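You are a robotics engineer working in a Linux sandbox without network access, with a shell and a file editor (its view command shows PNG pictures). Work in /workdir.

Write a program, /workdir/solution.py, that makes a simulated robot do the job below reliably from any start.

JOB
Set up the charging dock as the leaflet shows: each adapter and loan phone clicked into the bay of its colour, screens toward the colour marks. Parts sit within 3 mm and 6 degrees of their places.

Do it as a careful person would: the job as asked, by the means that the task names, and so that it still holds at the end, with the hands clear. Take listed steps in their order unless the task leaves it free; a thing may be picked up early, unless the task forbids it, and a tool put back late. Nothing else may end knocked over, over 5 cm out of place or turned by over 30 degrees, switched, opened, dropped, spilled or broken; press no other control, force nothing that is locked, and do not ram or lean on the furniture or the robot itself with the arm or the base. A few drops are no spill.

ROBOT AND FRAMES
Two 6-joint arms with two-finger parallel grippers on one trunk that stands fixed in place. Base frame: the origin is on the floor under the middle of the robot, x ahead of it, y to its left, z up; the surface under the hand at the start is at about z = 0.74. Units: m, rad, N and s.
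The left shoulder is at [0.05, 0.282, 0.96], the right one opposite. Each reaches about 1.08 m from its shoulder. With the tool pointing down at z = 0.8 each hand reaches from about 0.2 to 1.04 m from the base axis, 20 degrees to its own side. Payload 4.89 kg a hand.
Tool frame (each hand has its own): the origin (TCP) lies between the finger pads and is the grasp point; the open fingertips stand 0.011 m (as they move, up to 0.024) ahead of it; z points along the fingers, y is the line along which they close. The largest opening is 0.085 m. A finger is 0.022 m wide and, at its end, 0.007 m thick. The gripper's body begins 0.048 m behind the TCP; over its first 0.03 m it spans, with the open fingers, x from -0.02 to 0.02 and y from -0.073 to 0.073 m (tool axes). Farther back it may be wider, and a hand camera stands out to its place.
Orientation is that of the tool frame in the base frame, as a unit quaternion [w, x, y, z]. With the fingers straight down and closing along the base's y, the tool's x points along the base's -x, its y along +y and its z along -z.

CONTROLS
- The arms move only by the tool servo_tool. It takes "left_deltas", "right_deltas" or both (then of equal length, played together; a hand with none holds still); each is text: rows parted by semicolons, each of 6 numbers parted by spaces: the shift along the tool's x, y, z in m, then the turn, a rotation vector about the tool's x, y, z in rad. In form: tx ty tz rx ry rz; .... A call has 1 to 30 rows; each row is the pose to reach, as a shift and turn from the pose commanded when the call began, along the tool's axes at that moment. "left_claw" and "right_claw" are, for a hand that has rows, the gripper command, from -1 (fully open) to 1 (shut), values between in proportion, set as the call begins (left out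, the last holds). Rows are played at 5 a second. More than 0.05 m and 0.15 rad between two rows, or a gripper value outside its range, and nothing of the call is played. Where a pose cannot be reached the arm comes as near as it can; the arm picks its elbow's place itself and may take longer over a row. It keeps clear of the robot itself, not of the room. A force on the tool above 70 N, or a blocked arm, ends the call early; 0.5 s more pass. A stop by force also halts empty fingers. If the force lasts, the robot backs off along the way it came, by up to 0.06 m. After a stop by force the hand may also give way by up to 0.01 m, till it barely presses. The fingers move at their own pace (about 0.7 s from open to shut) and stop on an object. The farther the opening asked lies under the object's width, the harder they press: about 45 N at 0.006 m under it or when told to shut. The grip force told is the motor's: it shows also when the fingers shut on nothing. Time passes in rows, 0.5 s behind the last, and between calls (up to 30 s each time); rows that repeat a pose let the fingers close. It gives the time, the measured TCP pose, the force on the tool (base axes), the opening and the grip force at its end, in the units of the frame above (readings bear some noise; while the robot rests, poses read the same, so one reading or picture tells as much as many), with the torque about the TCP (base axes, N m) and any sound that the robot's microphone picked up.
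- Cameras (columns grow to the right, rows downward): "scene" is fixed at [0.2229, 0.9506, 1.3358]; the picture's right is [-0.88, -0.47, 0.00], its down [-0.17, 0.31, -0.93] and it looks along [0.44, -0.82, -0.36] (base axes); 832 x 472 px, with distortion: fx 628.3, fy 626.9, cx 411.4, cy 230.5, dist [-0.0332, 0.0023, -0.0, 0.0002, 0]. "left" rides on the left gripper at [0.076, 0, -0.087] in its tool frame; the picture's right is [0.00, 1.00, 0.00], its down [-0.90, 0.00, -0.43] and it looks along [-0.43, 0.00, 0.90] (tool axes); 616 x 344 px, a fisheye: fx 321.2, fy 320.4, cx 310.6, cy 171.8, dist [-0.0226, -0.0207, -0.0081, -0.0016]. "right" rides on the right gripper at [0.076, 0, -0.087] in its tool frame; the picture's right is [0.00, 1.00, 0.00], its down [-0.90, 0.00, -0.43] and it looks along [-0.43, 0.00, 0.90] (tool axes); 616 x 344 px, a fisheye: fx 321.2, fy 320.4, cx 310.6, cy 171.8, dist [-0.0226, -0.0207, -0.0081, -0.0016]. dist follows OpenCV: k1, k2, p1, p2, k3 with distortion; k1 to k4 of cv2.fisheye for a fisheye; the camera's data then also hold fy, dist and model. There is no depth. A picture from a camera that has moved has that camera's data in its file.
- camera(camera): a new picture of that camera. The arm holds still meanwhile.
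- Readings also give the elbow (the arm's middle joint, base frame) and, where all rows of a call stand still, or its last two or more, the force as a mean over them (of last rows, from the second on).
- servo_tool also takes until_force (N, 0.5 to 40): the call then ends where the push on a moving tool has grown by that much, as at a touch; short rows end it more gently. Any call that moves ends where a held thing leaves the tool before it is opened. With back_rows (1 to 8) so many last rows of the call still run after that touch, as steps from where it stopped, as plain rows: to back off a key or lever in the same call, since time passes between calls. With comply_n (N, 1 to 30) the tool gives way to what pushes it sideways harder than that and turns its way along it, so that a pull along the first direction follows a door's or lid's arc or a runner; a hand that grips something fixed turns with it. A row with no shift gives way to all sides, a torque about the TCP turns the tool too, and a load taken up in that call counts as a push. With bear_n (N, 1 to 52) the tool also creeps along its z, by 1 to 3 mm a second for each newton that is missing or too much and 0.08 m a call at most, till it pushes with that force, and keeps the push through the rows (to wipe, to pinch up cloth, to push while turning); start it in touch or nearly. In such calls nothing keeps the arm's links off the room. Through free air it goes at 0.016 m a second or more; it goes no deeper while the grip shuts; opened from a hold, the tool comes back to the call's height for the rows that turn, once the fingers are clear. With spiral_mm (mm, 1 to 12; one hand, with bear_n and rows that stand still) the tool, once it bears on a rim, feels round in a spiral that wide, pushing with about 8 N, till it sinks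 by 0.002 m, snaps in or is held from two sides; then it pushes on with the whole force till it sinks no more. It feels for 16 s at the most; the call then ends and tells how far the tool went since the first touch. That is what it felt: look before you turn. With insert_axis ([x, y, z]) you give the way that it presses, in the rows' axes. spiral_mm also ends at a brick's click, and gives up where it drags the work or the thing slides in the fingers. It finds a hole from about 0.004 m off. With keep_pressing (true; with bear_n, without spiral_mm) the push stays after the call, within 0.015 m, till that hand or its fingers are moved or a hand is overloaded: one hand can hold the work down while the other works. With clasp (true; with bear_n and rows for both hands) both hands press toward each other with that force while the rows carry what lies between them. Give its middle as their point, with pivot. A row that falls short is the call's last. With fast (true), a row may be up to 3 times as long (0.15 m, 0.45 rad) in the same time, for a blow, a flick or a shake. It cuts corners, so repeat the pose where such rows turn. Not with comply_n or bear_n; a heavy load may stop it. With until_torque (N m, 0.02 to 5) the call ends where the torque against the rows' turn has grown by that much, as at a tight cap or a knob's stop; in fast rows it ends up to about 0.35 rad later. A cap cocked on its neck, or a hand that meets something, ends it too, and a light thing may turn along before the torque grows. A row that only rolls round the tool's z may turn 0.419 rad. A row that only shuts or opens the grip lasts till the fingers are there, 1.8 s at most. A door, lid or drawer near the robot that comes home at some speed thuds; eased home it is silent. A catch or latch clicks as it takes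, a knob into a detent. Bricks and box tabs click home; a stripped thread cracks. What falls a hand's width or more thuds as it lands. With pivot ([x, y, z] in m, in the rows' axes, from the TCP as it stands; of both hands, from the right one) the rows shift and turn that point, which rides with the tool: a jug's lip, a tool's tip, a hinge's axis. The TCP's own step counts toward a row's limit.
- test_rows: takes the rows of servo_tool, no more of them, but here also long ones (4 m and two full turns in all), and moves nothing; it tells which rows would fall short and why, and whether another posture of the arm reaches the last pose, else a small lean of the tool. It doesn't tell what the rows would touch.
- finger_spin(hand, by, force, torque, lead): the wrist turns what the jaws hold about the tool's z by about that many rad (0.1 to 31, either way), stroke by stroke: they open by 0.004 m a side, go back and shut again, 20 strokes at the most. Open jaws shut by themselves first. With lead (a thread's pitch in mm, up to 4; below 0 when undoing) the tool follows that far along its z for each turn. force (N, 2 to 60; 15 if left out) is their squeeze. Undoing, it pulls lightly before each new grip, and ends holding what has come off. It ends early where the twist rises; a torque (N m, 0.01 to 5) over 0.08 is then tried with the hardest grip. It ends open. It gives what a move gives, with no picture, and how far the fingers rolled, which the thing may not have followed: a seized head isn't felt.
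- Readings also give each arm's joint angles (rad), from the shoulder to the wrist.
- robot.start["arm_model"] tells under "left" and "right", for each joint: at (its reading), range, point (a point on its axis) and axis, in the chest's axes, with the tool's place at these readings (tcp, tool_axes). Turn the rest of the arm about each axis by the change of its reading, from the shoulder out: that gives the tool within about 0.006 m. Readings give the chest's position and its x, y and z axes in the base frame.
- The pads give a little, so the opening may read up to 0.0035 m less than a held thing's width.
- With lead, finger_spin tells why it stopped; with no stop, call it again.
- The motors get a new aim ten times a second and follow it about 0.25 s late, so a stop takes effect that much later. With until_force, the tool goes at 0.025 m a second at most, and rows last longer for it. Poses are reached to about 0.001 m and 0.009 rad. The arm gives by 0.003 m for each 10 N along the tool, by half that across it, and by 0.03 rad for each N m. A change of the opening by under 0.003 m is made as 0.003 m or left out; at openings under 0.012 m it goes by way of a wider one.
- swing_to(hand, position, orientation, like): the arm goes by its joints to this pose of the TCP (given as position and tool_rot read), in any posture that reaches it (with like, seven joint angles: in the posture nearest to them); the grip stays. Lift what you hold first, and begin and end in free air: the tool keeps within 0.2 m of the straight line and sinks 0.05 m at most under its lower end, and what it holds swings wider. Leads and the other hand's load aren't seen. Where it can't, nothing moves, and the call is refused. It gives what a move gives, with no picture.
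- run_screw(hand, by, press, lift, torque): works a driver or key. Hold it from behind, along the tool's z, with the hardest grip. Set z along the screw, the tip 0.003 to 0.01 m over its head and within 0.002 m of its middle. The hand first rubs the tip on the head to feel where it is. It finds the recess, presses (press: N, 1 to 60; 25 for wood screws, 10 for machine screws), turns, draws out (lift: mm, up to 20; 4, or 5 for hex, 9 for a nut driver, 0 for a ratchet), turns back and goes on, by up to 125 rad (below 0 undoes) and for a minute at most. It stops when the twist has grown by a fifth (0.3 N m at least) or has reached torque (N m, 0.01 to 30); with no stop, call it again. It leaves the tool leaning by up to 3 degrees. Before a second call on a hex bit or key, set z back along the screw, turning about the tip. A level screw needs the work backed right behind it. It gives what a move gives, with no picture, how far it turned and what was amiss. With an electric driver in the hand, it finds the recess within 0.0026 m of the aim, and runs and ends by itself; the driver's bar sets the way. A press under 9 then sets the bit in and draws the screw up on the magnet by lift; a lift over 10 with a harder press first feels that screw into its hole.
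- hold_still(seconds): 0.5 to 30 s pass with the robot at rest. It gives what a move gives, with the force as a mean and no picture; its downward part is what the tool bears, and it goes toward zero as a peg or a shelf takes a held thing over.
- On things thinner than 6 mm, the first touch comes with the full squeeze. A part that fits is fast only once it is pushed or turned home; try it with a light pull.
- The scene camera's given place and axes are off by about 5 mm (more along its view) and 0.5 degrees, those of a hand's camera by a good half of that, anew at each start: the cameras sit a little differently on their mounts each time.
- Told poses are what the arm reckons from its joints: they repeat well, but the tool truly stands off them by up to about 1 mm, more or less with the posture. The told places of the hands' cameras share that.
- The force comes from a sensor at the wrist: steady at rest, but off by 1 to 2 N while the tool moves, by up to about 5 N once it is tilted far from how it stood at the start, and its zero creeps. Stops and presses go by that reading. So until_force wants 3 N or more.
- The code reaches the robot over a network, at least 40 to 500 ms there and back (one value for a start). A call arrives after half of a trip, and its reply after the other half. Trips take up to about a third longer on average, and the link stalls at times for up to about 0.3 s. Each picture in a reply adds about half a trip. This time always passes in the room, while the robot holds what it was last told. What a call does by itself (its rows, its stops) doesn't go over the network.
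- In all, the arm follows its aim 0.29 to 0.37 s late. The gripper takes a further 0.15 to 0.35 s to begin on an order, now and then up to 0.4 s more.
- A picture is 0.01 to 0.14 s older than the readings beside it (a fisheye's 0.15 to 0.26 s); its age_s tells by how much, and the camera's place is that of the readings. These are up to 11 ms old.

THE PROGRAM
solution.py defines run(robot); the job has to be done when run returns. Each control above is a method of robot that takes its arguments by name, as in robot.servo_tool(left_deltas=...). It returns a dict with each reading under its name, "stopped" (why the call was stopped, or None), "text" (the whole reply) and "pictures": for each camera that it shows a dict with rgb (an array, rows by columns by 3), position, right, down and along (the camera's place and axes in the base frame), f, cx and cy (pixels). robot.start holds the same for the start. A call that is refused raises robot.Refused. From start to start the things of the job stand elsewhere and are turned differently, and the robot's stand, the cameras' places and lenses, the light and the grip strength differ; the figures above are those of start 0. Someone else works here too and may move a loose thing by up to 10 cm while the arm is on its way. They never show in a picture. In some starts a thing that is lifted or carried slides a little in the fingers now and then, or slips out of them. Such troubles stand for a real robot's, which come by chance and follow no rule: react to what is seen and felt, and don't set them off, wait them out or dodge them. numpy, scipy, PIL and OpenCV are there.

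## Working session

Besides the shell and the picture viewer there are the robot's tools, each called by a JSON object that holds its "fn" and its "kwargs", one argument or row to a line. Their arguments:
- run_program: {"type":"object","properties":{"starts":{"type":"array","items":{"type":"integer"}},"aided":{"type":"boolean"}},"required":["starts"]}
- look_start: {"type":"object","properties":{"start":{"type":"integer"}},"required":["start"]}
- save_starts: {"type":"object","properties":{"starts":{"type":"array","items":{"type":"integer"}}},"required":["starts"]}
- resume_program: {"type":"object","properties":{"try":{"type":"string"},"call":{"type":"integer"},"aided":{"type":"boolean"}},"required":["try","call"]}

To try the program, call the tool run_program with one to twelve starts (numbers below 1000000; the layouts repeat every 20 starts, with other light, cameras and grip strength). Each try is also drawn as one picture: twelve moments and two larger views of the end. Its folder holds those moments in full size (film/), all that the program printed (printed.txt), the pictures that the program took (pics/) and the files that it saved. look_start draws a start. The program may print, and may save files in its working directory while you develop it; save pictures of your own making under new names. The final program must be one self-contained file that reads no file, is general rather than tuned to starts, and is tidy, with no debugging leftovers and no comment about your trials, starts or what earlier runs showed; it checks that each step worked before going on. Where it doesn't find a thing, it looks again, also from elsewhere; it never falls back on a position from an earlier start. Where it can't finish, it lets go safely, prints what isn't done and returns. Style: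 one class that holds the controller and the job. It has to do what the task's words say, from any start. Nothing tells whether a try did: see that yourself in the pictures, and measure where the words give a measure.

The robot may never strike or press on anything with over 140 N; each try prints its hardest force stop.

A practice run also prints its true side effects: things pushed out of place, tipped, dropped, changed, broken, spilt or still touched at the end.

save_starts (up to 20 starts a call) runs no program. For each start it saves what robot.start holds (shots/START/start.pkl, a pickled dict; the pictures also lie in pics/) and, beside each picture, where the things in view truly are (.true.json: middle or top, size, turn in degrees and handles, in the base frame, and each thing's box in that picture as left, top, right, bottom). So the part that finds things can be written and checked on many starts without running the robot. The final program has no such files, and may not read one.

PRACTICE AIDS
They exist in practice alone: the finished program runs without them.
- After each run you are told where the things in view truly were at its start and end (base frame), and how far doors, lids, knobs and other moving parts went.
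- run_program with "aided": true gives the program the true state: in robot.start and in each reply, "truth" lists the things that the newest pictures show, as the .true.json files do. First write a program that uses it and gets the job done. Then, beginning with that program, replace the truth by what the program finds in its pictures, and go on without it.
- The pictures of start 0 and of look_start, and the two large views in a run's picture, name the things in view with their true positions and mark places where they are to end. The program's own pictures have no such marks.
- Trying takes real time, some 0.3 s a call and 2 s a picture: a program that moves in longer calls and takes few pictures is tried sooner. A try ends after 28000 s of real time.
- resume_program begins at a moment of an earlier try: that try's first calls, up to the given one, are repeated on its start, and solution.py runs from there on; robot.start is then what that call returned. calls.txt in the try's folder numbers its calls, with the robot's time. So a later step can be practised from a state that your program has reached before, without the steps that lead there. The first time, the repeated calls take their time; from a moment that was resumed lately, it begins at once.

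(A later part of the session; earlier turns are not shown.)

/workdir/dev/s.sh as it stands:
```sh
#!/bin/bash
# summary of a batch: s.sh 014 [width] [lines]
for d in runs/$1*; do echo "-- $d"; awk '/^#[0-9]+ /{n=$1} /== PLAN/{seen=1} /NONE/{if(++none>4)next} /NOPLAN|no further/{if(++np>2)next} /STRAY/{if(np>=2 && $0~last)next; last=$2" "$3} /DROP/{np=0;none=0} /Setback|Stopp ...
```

{"fn": "run_program", "kwargs": {
  "starts": [101,106,111,104,107,112,115,117],
  "aided": true
}}

```text
start 101: the program ran to its end; ended at 2287 s after 1343 calls; force stops 0; side effects: none; picture: runs/023_start101/film.png
truly, at the start (base frame, m): back rest middle [0.73, -0.159, 0.79], turned -107.0 degrees; back rest middle [0.776, -0.173, 0.79], turned -107.0 degrees; back rest middle [0.822, -0.187, 0.79], turned -107.0 degrees; back rest middle [0.868, -0.2, 0.79], turned -107.0 degrees; charging adapter middle [0.638, -0.187, 0.752], turned -149.0 degrees; loan phone middle [0.741, 0.396, 0.814], turned -112.0 degrees; charging adapter middle [0.636, 0.084, 0.752], turned -107.0 degrees; loan phone middle [0.83, 0.36, 0.814], turned -112.0 degrees; charging adapter middle [0.635, -0.006, 0.752], turned 173.0 degrees; loan phone middle [0.697, 0.414, 0.814], turned -112.0 degrees; charging adapter middle [0.759, 0.133, 0.752], turned -7.0 degrees; loan phone middle [0.786, 0.378, 0.814], turned -112.0 degrees; phone holder middle [0.763, 0.387, 0.757], turned -112.0 degrees; red plug middle [0.606, -0.374, 0.746], turned 0.0 degrees; back rest holder middle [0.802, -0.181, 0.757], turned -107.0 degrees; power supply middle [0.715, -0.405, 0.795], turned -90.0 degrees
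truly, at the end (base frame, m): back rest middle [0.825, 0.232, 0.792], turned -90.0 degrees; back rest middle [0.825, 0.144, 0.792], turned -90.0 degrees; back rest middle [0.825, -0.032, 0.792], turned -90.0 degrees; back rest middle [0.825, 0.056, 0.792], turned -90.0 degrees; charging adapter middle [0.815, 0.232, 0.766], turned -90.0 degrees; loan phone middle [0.814, 0.232, 0.834], turned -90.0 degrees; charging adapter middle [0.815, 0.144, 0.766], turned 90.0 degrees; loan phone middle [0.816, 0.144, 0.834], turned -90.0 degrees; charging adapter middle [0.815, 0.056, 0.766], turned -90.0 degrees; loan phone middle [0.815, 0.056, 0.834], turned -89.0 degrees; charging adapter middle [0.815, -0.032, 0.766], turned 90.0 degrees; loan phone middle [0.815, -0.032, 0.834], turned -90.0 degrees; black plug middle [0.461, -0.386, 0.746], turned 0.0 degrees; white plug middle [0.516, -0.518, 0.744], turned 0.0 degrees; yellow plug middle [0.561, -0.484, 0.746], turned 0.0 degrees; red plug middle [0.606, -0.374, 0.746], turned 0.0 degrees
                                                                                                                                                                                                                                                                                                                                                                                                                                                                                                                                                                                                                                                                                                                                                                                                                                                                                                                                                                                                                                                                                                                                                                                                                                                                                                                                                                                              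                                                                                                                                                                                                                                                                                                                                                                                                                                                                                                                                                                                                                                                                                                                                                                                                                                                                                                                                                                                                                                                                                                                                                                     
END 2286.8 wall 2604 cpu 212 {}

start 106: the program ran to its end; ended at 6323 s after 2732 calls; force stops 1, the hardest at 70 N; side effects: none; picture: runs/023_start106/film.png
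truly, at the start (base frame, m): back rest middle [0.79, -0.193, 0.79], turned -92.0 degrees; back rest middle [0.838, -0.195, 0.79], turned -92.0 degrees; back rest middle [0.886, -0.196, 0.79], turned -92.0 degrees; back rest middle [0.934, -0.198, 0.79], turned -92.0 degrees; charging adapter middle [0.807, 0.099, 0.752], turned -165.0 degrees; loan phone middle [0.762, 0.39, 0.814], turned -80.0 degrees; charging adapter middle [0.793, 0.157, 0.752], turned -167.0 degrees; loan phone middle [0.857, 0.406, 0.814], turned -80.0 degrees; charging adapter middle [0.815, -0.009, 0.752], turned 102.0 degrees; loan phone middle [0.715, 0.382, 0.814], turned -80.0 degrees; charging adapter middle [0.859, -0.123, 0.752], turned -104.0 degrees; loan phone middle [0.81, 0.398, 0.814], turned -80.0 degrees; phone holder middle [0.786, 0.394, 0.757], turned -80.0 degrees; black plug middle [0.511, -0.386, 0.746], turned 0.0 degrees; red plug middle [0.656, -0.374, 0.746], turned 0.0 degrees; rubber buffer middle [0.61, 0.596, 0.745], turned -90.0 degrees
truly, at the end (base frame, m): back rest middle [0.875, 0.232, 0.792], turned -90.0 degrees; back rest middle [0.875, 0.144, 0.792], turned -90.0 degrees; back rest middle [0.874, 0.056, 0.792], turned -90.0 degrees; back rest middle [0.739, 0.1, 0.745], turned -90.0 degrees; charging adapter middle [0.865, 0.232, 0.766], turned -90.0 degrees; loan phone middle [0.865, 0.232, 0.834], turned -90.0 degrees; charging adapter middle [0.865, 0.144, 0.766], turned -90.0 degrees; loan phone middle [0.866, 0.144, 0.834], turned -90.0 degrees; charging adapter middle [0.865, 0.056, 0.766], turned -90.0 degrees; loan phone middle [0.864, 0.056, 0.834], turned -90.0 degrees; charging adapter middle [0.865, -0.032, 0.766], turned 90.0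 degrees; loan phone middle [0.81, 0.398, 0.814], turned -80.0 degrees; black plug middle [0.511, -0.386, 0.746], turned 0.0 degrees; white plug middle [0.566, -0.518, 0.744], turned 0.0 degrees; yellow plug middle [0.611, -0.484, 0.746], turned 0.0 degrees; red plug middle [0.656, -0.374, 0.746], turned 0.0 degrees
                                                                                                                                                                                                                                                                                                                                                                                                                                                                                                                                                                                                                                                                                                                                                                                                                                                                                                                                                                                                                                                                                                                                                                                                                                                                                                                                                                                                                                                                                                                                                                                                                                                                                                                                                                                                                                                                                                                                                                                                                                                                                                                                                                  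                                                                                                                                                                                                                                                                                                                                                       
END 6322.7 wall 6263 cpu 709 {'back rest': ['white'], 'phone': ['white']}

start 111: the program ran to its end; ended at 2013 s after 924 calls; force stops 0; side effects: none; picture: runs/023_start111/film.png
truly, at the start (base frame, m): back rest middle [0.708, -0.373, 0.79], turned -102.0 degrees; back rest middle [0.755, -0.383, 0.79], turned -102.0 degrees; back rest middle [0.802, -0.393, 0.79], turned -102.0 degrees; back rest middle [0.849, -0.403, 0.79], turned -102.0 degrees; charging adapter middle [0.695, -0.284, 0.752], turned -123.0 degrees; loan phone middle [0.771, 0.138, 0.814], turned -53.0 degrees; charging adapter middle [0.964, 0.259, 0.752], turned -126.0 degrees; loan phone middle [0.848, 0.196, 0.814], turned -53.0 degrees; charging adapter middle [0.783, -0.044, 0.752], turned -14.0 degrees; loan phone middle [0.733, 0.109, 0.814], turned -53.0 degrees; charging adapter middle [0.714, 0.278, 0.752], turned 54.0 degrees; loan phone middle [0.81, 0.167, 0.814], turned -53.0 degrees; back rest holder middle [0.781, -0.389, 0.757], turned -102.0 degrees; red plug middle [0.656, -0.574, 0.746], turned 0.0 degrees; power supply middle [0.765, -0.605, 0.795], turned -90.0 degrees; black plug middle [0.511, -0.586, 0.746], turned 0.0 degrees
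truly, at the end (base frame, m): back rest middle [0.875, -0.056, 0.792], turned -90.0 degrees; back rest middle [0.875, 0.032, 0.792], turned -90.0 degrees; back rest middle [0.875, -0.144, 0.792], turned -90.0 degrees; back rest middle [0.875, -0.232, 0.792], turned -90.0 degrees; charging adapter middle [0.865, 0.032, 0.766], turned 90.0 degrees; loan phone middle [0.865, 0.032, 0.834], turned -88.0 degrees; charging adapter middle [0.865, -0.056, 0.766], turned -90.0 degrees; loan phone middle [0.865, -0.056, 0.834], turned -88.0 degrees; charging adapter middle [0.865, -0.144, 0.766], turned -90.0 degrees; loan phone middle [0.865, -0.144, 0.834], turned -90.0 degrees; charging adapter middle [0.865, -0.232, 0.766], turned 90.0 degrees; loan phone middle [0.865, -0.232, 0.834], turned -91.0 degrees; thumb nut middle [0.54, 0.396, 0.747], turned -90.0 degrees; thumb nut middle [0.54, 0.454, 0.747], turned -90.0 degrees; thumb nut middle [0.54, 0.512, 0.747], turned -90.0 degrees; rubber buffer middle [0.61, 0.396, 0.745], turned -90.0 degrees
                                                                                                                                                                                                                                                                                                                                                                                                                                                                                                                                                                                                                                                                                                                                                                                                                                                                                                                                                                                                                                                                                                                                                                                                                                                                                                                                                                                       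                                                                                                                                                                                                                                                                                                                                                                                                                                                                                                                                                                                                                                                                                                                                                                                                                                                                                                                                                                                                                                                                                                                                                                            
END 2013.0 wall 2168 cpu 172 {}

start 104: the program ran to its end; ended at 2017 s after 1097 calls; force stops 0; side effects: none; picture: runs/023_start104/film.png
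truly, at the start (base frame, m): back rest middle [0.614, -0.369, 0.79], turned -90.0 degrees; back rest middle [0.662, -0.369, 0.79], turned -90.0 degrees; back rest middle [0.71, -0.369, 0.79], turned -90.0 degrees; back rest middle [0.758, -0.368, 0.79], turned -90.0 degrees; charging adapter middle [0.764, -0.284, 0.752], turned 127.0 degrees; loan phone middle [0.673, 0.163, 0.814], turned -53.0 degrees; charging adapter middle [0.651, 0.029, 0.752], turned 173.0 degrees; loan phone middle [0.75, 0.222, 0.814], turned -53.0 degrees; charging adapter middle [0.666, -0.118, 0.752], turned -74.0 degrees; loan phone middle [0.635, 0.134, 0.814], turned -53.0 degrees; charging adapter middle [0.706, -0.009, 0.752], turned -60.0 degrees; loan phone middle [0.712, 0.193, 0.814], turned -53.0 degrees; back rest holder middle [0.689, -0.369, 0.757], turned -90.0 degrees; phone holder middle [0.692, 0.178, 0.757], turned -53.0 degrees; power supply middle [0.665, -0.555, 0.795], turned -90.0 degrees; red plug middle [0.556, -0.524, 0.746], turned 0.0 degrees
truly, at the end (base frame, m): back rest middle [0.775, 0.082, 0.792], turned -90.0 degrees; back rest middle [0.775, -0.006, 0.792], turned -90.0 degrees; back rest middle [0.775, -0.094, 0.792], turned -90.0 degrees; back rest middle [0.775, -0.182, 0.792], turned -90.0 degrees; charging adapter middle [0.765, 0.082, 0.766], turned -90.0 degrees; loan phone middle [0.765, 0.082, 0.834], turned -90.0 degrees; charging adapter middle [0.765, -0.006, 0.766], turned 90.0 degrees; loan phone middle [0.766, -0.006, 0.834], turned -90.0 degrees; charging adapter middle [0.765, -0.094, 0.766], turned 90.0 degrees; loan phone middle [0.766, -0.094, 0.834], turned -90.0 degrees; charging adapter middle [0.765, -0.182, 0.766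], turned 90.0 degrees; loan phone middle [0.765, -0.182, 0.834], turned -90.0 degrees; thumb nut middle [0.44, 0.446, 0.747], turned -90.0 degrees; rubber buffer middle [0.51, 0.446, 0.745], turned -90.0 degrees; thumb nut middle [0.44, 0.504, 0.747], turned -90.0 degrees; rubber buffer middle [0.51, 0.504, 0.745], turned -90.0 degrees
                                                                                                                                                                                                                                                                                                                                                                                                                                                                                                                                                                                                                                                                                                                                                                                                                                                                                                                                                                                                                                                                                                                                                                                                                                                                                                                                                                                                                                                                                                                                                                                                                                                                                                                                                                                                                                                                                                                                                                                                                                                                                                                                             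                                                                                                                                                                                                                                                                                                                                                                                                                      
END 2017.0 wall 2348 cpu 214 {}

start 107: the program ran to its end; ended at 1621 s after 860 calls; force stops 0; side effects: none; picture: runs/023_start107/film.png
truly, at the start (base frame, m): back rest middle [0.567, -0.252, 0.79], turned -83.0 degrees; back rest middle [0.615, -0.246, 0.79], turned -83.0 degrees; back rest middle [0.663, -0.241, 0.79], turned -83.0 degrees; back rest middle [0.71, -0.235, 0.79], turned -83.0 degrees; charging adapter middle [0.561, 0.009, 0.752], turned -144.0 degrees; loan phone middle [0.587, 0.37, 0.814], turned -118.0 degrees; charging adapter middle [0.719, 0.098, 0.752], turned 88.0 degrees; loan phone middle [0.672, 0.325, 0.814], turned -118.0 degrees; charging adapter middle [0.475, -0.116, 0.752], turned -20.0 degrees; loan phone middle [0.545, 0.393, 0.814], turned -118.0 degrees; charging adapter middle [0.52, 0.018, 0.752], turned -52.0 degrees; loan phone middle [0.63, 0.348, 0.814], turned -118.0 degrees; back rest holder middle [0.642, -0.243, 0.757], turned -83.0 degrees; power supply middle [0.565, -0.455, 0.795], turned -90.0 degrees; leaflet middle [0.844, 0.046, 0.873], turned -89.0 degrees; phone holder middle [0.609, 0.359, 0.757], turned -118.0 degrees
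truly, at the end (base frame, m): back rest middle [0.675, 0.182, 0.792], turned -90.0 degrees; back rest middle [0.675, 0.094, 0.792], turned -90.0 degrees; back rest middle [0.675, 0.006, 0.792], turned -90.0 degrees; back rest middle [0.675, -0.082, 0.792], turned -90.0 degrees; charging adapter middle [0.665, 0.182, 0.766], turned -90.0 degrees; loan phone middle [0.665, 0.182, 0.834], turned -90.0 degrees; charging adapter middle [0.665, 0.094, 0.766], turned -90.0 degrees; loan phone middle [0.665, 0.094, 0.834], turned -90.0 degrees; charging adapter middle [0.665, 0.006, 0.766], turned 91.0 degrees; loan phone middle [0.665, 0.006, 0.834], turned -89.0 degrees; charging adapter middle [0.665, -0.082, 0.766], turned 90.0 degrees; loan phone middle [0.665, -0.082, 0.834], turned -89.0 degrees; power supply middle [0.565, -0.455, 0.795], turned -90.0 degrees; red plug middle [0.456, -0.424, 0.746], turned 0.0 degrees; black plug middle [0.311, -0.436, 0.746], turned 0.0 degrees; yellow plug middle [0.411, -0.534, 0.746], turned 0.0 degrees
                                                                                                                                                                                                                                                                                                                                                                                                                                                                                                                                                                                                                                                                                                                                                                                                                                                                                                                                                                                                                                                                                                                                                                                                                                                                                                                                                                                          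                                                                                                                                                                                                                                                                                                                                                                                                                                                                                                                                                                                                                                                                                                                                                                                                                                                                                                                                                                                                                                                                                                                                                                         
END 1620.9 wall 1880 cpu 169 {}

start 112: the program ran to its end; ended at 2118 s after 960 calls; force stops 0; side effects: none; picture: runs/023_start112/film.png
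truly, at the start (base frame, m): back rest middle [0.675, -0.254, 0.79], turned -102.0 degrees; back rest middle [0.722, -0.263, 0.79], turned -102.0 degrees; back rest middle [0.769, -0.273, 0.79], turned -102.0 degrees; back rest middle [0.816, -0.283, 0.79], turned -102.0 degrees; charging adapter middle [0.721, 0.0, 0.752], turned -11.0 degrees; loan phone middle [0.71, 0.269, 0.814], turned -72.0 degrees; charging adapter middle [0.648, -0.048, 0.752], turned 159.0 degrees; loan phone middle [0.801, 0.298, 0.814], turned -72.0 degrees; charging adapter middle [0.706, -0.048, 0.752], turned -71.0 degrees; loan phone middle [0.664, 0.254, 0.814], turned -72.0 degrees; charging adapter middle [0.759, -0.11, 0.752], turned -180.0 degrees; loan phone middle [0.755, 0.284, 0.814], turned -72.0 degrees; phone holder middle [0.733, 0.276, 0.757], turned -72.0 degrees; rubber buffer middle [0.56, 0.496, 0.745], turned -90.0 degrees; back rest holder middle [0.748, -0.269, 0.757], turned -102.0 degrees; thumb nut middle [0.49, 0.496, 0.747], turned -90.0 degrees
truly, at the end (base frame, m): back rest middle [0.825, 0.132, 0.792], turned -90.0 degrees; back rest middle [0.825, 0.044, 0.792], turned -90.0 degrees; back rest middle [0.825, -0.044, 0.792], turned -90.0 degrees; back rest middle [0.824, -0.132, 0.792], turned -90.0 degrees; charging adapter middle [0.815, 0.132, 0.766], turned 90.0 degrees; loan phone middle [0.816, 0.132, 0.834], turned -90.0 degrees; charging adapter middle [0.815, 0.044, 0.766], turned 90.0 degrees; loan phone middle [0.816, 0.044, 0.834], turned -90.0 degrees; charging adapter middle [0.815, -0.044, 0.766], turned 90.0 degrees; loan phone middle [0.815, -0.044, 0.834], turned -90.0 degrees; charging adapter middle [0.815, -0.132, 0.766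], turned 91.0 degrees; loan phone middle [0.815, -0.132, 0.834], turned -90.0 degrees; black plug middle [0.461, -0.486, 0.746], turned 0.0 degrees; thumb nut middle [0.49, 0.496, 0.747], turned -90.0 degrees; rubber buffer middle [0.56, 0.496, 0.745], turned -90.0 degrees; red plug middle [0.606, -0.474, 0.746], turned 0.0 degrees
                                                                                                                                                                                                                                                                                                                                                                                                                                                                                                                                                                                                                                                                                                                                                                                                                                                                                                                                                                                                                                                                                                                                                                                                                                                                                                                                                                                                                                                                                                                                                                                                                                                                                                                                                                                                                                                                                                                                                                                                                                                                                                                                                 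                                                                                                                                                                                                                                                                                                                                                                                                                  
END 2118.0 wall 2262 cpu 209 {}

start 115: the program ran to its end; ended at 1793 s after 840 calls; force stops 0; side effects: none; picture: runs/023_start115/film.png
truly, at the start (base frame, m): back rest middle [0.724, -0.175, 0.79], turned -99.0 degrees; back rest middle [0.771, -0.182, 0.79], turned -99.0 degrees; back rest middle [0.819, -0.19, 0.79], turned -99.0 degrees; back rest middle [0.866, -0.197, 0.79], turned -99.0 degrees; charging adapter middle [0.756, 0.073, 0.752], turned 75.0 degrees; loan phone middle [0.797, 0.304, 0.814], turned -86.0 degrees; charging adapter middle [0.968, 0.412, 0.752], turned -18.0 degrees; loan phone middle [0.893, 0.311, 0.814], turned -86.0 degrees; charging adapter middle [0.724, 0.015, 0.752], turned 124.0 degrees; loan phone middle [0.749, 0.301, 0.814], turned -86.0 degrees; charging adapter middle [0.794, 0.139, 0.752], turned -71.0 degrees; loan phone middle [0.845, 0.307, 0.814], turned -86.0 degrees; rubber buffer middle [0.61, 0.546, 0.745], turned -90.0 degrees; thumb nut middle [0.54, 0.546, 0.747], turned -90.0 degrees; phone holder middle [0.821, 0.306, 0.757], turned -86.0 degrees; back rest holder middle [0.798, -0.186, 0.757], turned -99.0 degrees
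truly, at the end (base frame, m): back rest middle [0.875, 0.182, 0.792], turned -90.0 degrees; back rest middle [0.875, 0.094, 0.792], turned -90.0 degrees; back rest middle [0.875, 0.006, 0.792], turned -90.0 degrees; back rest middle [0.875, -0.082, 0.792], turned -90.0 degrees; charging adapter middle [0.865, 0.182, 0.766], turned 90.0 degrees; loan phone middle [0.866, 0.182, 0.834], turned -90.0 degrees; charging adapter middle [0.865, 0.094, 0.766], turned 90.0 degrees; loan phone middle [0.866, 0.094, 0.834], turned -90.0 degrees; charging adapter middle [0.865, 0.006, 0.766], turned -90.0 degrees; loan phone middle [0.865, 0.006, 0.834], turned -90.0 degrees; charging adapter middle [0.865, -0.082, 0.766], turned -90.0 degrees; loan phone middle [0.865, -0.082, 0.834], turned -90.0 degrees; black plug middle [0.511, -0.436, 0.746], turned 0.0 degrees; thumb nut middle [0.54, 0.546, 0.747], turned -90.0 degrees; white plug middle [0.566, -0.568, 0.744], turned 0.0 degrees; red plug middle [0.656, -0.424, 0.746], turned 0.0 degrees
                                                                                                                                                                                                                                                                                                                                                                                                                                                                                                                                                                                                                                                                                                                                                                                                                                                                                                                                                                                                                                                                                                                                                                                                                                                                                                                                                                                                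                                                                                                                                                                                                                                                                                                                                                                                                                                                                                                                                                                                                                                                                                                                                                                                                                                                                                                                                                                                                                                                                                                                                                                   
END 1793.0 wall 2028 cpu 182 {}

start 117: the program ran to its end; ended at 3726 s after 1845 calls; force stops 0; side effects: ld phone green on the floor; ld phone green broken; picture: runs/023_start117/film.png
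truly, at the start (base frame, m): back rest middle [0.691, -0.318, 0.79], turned -90.0 degrees; back rest middle [0.739, -0.319, 0.79], turned -90.0 degrees; back rest middle [0.787, -0.319, 0.79], turned -90.0 degrees; back rest middle [0.835, -0.319, 0.79], turned -90.0 degrees; charging adapter middle [0.732, -0.426, 0.752], turned -115.0 degrees; loan phone middle [0.701, 0.267, 0.814], turned -108.0 degrees; charging adapter middle [0.822, -0.246, 0.752], turned 20.0 degrees; loan phone middle [0.792, 0.236, 0.814], turned -108.0 degrees; charging adapter middle [0.868, -0.088, 0.752], turned 78.0 degrees; loan phone middle [0.656, 0.282, 0.814], turned -108.0 degrees; charging adapter middle [0.725, -0.209, 0.752], turned 18.0 degrees; loan phone middle [0.747, 0.251, 0.814], turned -108.0 degrees; power supply middle [0.715, -0.555, 0.795], turned -90.0 degrees; back rest holder middle [0.767, -0.319, 0.757], turned -90.0 degrees; red plug middle [0.606, -0.524, 0.746], turned 0.0 degrees; phone holder middle [0.724, 0.259, 0.757], turned -108.0 degrees
truly, at the end (base frame, m): back rest middle [0.824, -0.006, 0.792], turned -90.0 degrees; back rest middle [0.824, -0.094, 0.792], turned -90.0 degrees; charging adapter middle [0.815, 0.082, 0.766], turned 90.0 degrees; loan phone middle [0.815, 0.082, 0.834], turned -89.0 degrees; charging adapter middle [0.815, -0.006, 0.766], turned 90.0 degrees; loan phone middle [0.815, -0.006, 0.834], turned -90.0 degrees; charging adapter middle [0.815, -0.094, 0.766], turned -90.0 degrees; loan phone middle [0.594, 0.413, 0.029], turned 77.0 degrees; charging adapter middle [0.815, -0.182, 0.766], turned -90.0 degrees; loan phone middle [0.815, -0.182, 0.834], turned -90.0 degrees; thumb nut middle [0.49, 0.446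, 0.747], turned -90.0 degrees; thumb nut middle [0.49, 0.504, 0.747], turned -90.0 degrees; rubber buffer middle [0.56, 0.446, 0.745], turned -90.0 degrees; black plug middle [0.461, -0.536, 0.746], turned 0.0 degrees; rubber buffer middle [0.56, 0.504, 0.745], turned -90.0 degrees; thumb nut middle [0.49, 0.562, 0.747], turned -90.0 degrees
                                                                                                                                                                                                                                                                                                                                                                                                                                                                                                                                                                                                                                                                                                                                                                                                                                                                                                                                                                                                                                                                                                                                                                                                                                                                                                                                                                                                                                                                                                                                                                                                                                                                                                                                                                                                                                                                                                                                                                                                                                                                                                                                       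                                                                                                                                                                                                                                                                                                                                                                                                          
END 3725.8 wall 4046 cpu 679 {'phone': ['green']}
```

```bash
cd /workdir && ls && ls tries 2>/dev/null | tail -30; cat dev/ss.sh; cat dev/p.sh; wc -l src/*
```

```text
__pycache__
dev
pics
runs
shots
solution.py
src
start0
#!/bin/bash
dev/s.sh $1 ${2:-150} ${3:-200} | grep -v "CHANGED" | sed 's/ spot \[[^]]*\]//; s/ w [0-9]* gap [0-9]*//; s/ cost [0-9.]*//; s/ x \[.*z \[[^]]*\]//; s/ [0-9.]*s$//; s/back rest/rest/; s/adapter/ad/'
#!/bin/bash
# compact log: p.sh run from to
awk -v a=$2 -v b=$3 '/^#[0-9]+ /{n=substr($1,2)+0} n>=a && n<=b' runs/$1/printed.txt | grep -v "^#.* pic \|^   held\|^ *$\|open_to" | sed 's/stopped in row \([0-9]*\) ([a-z]* hand): the force on the tool changed by as much as *w*/STOP\1/; s/until_force/uf/' | cut -c1-200
  526 src/a_geom.py
  417 src/b_vis.py
  583 src/c_job.py
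 1526 total
```

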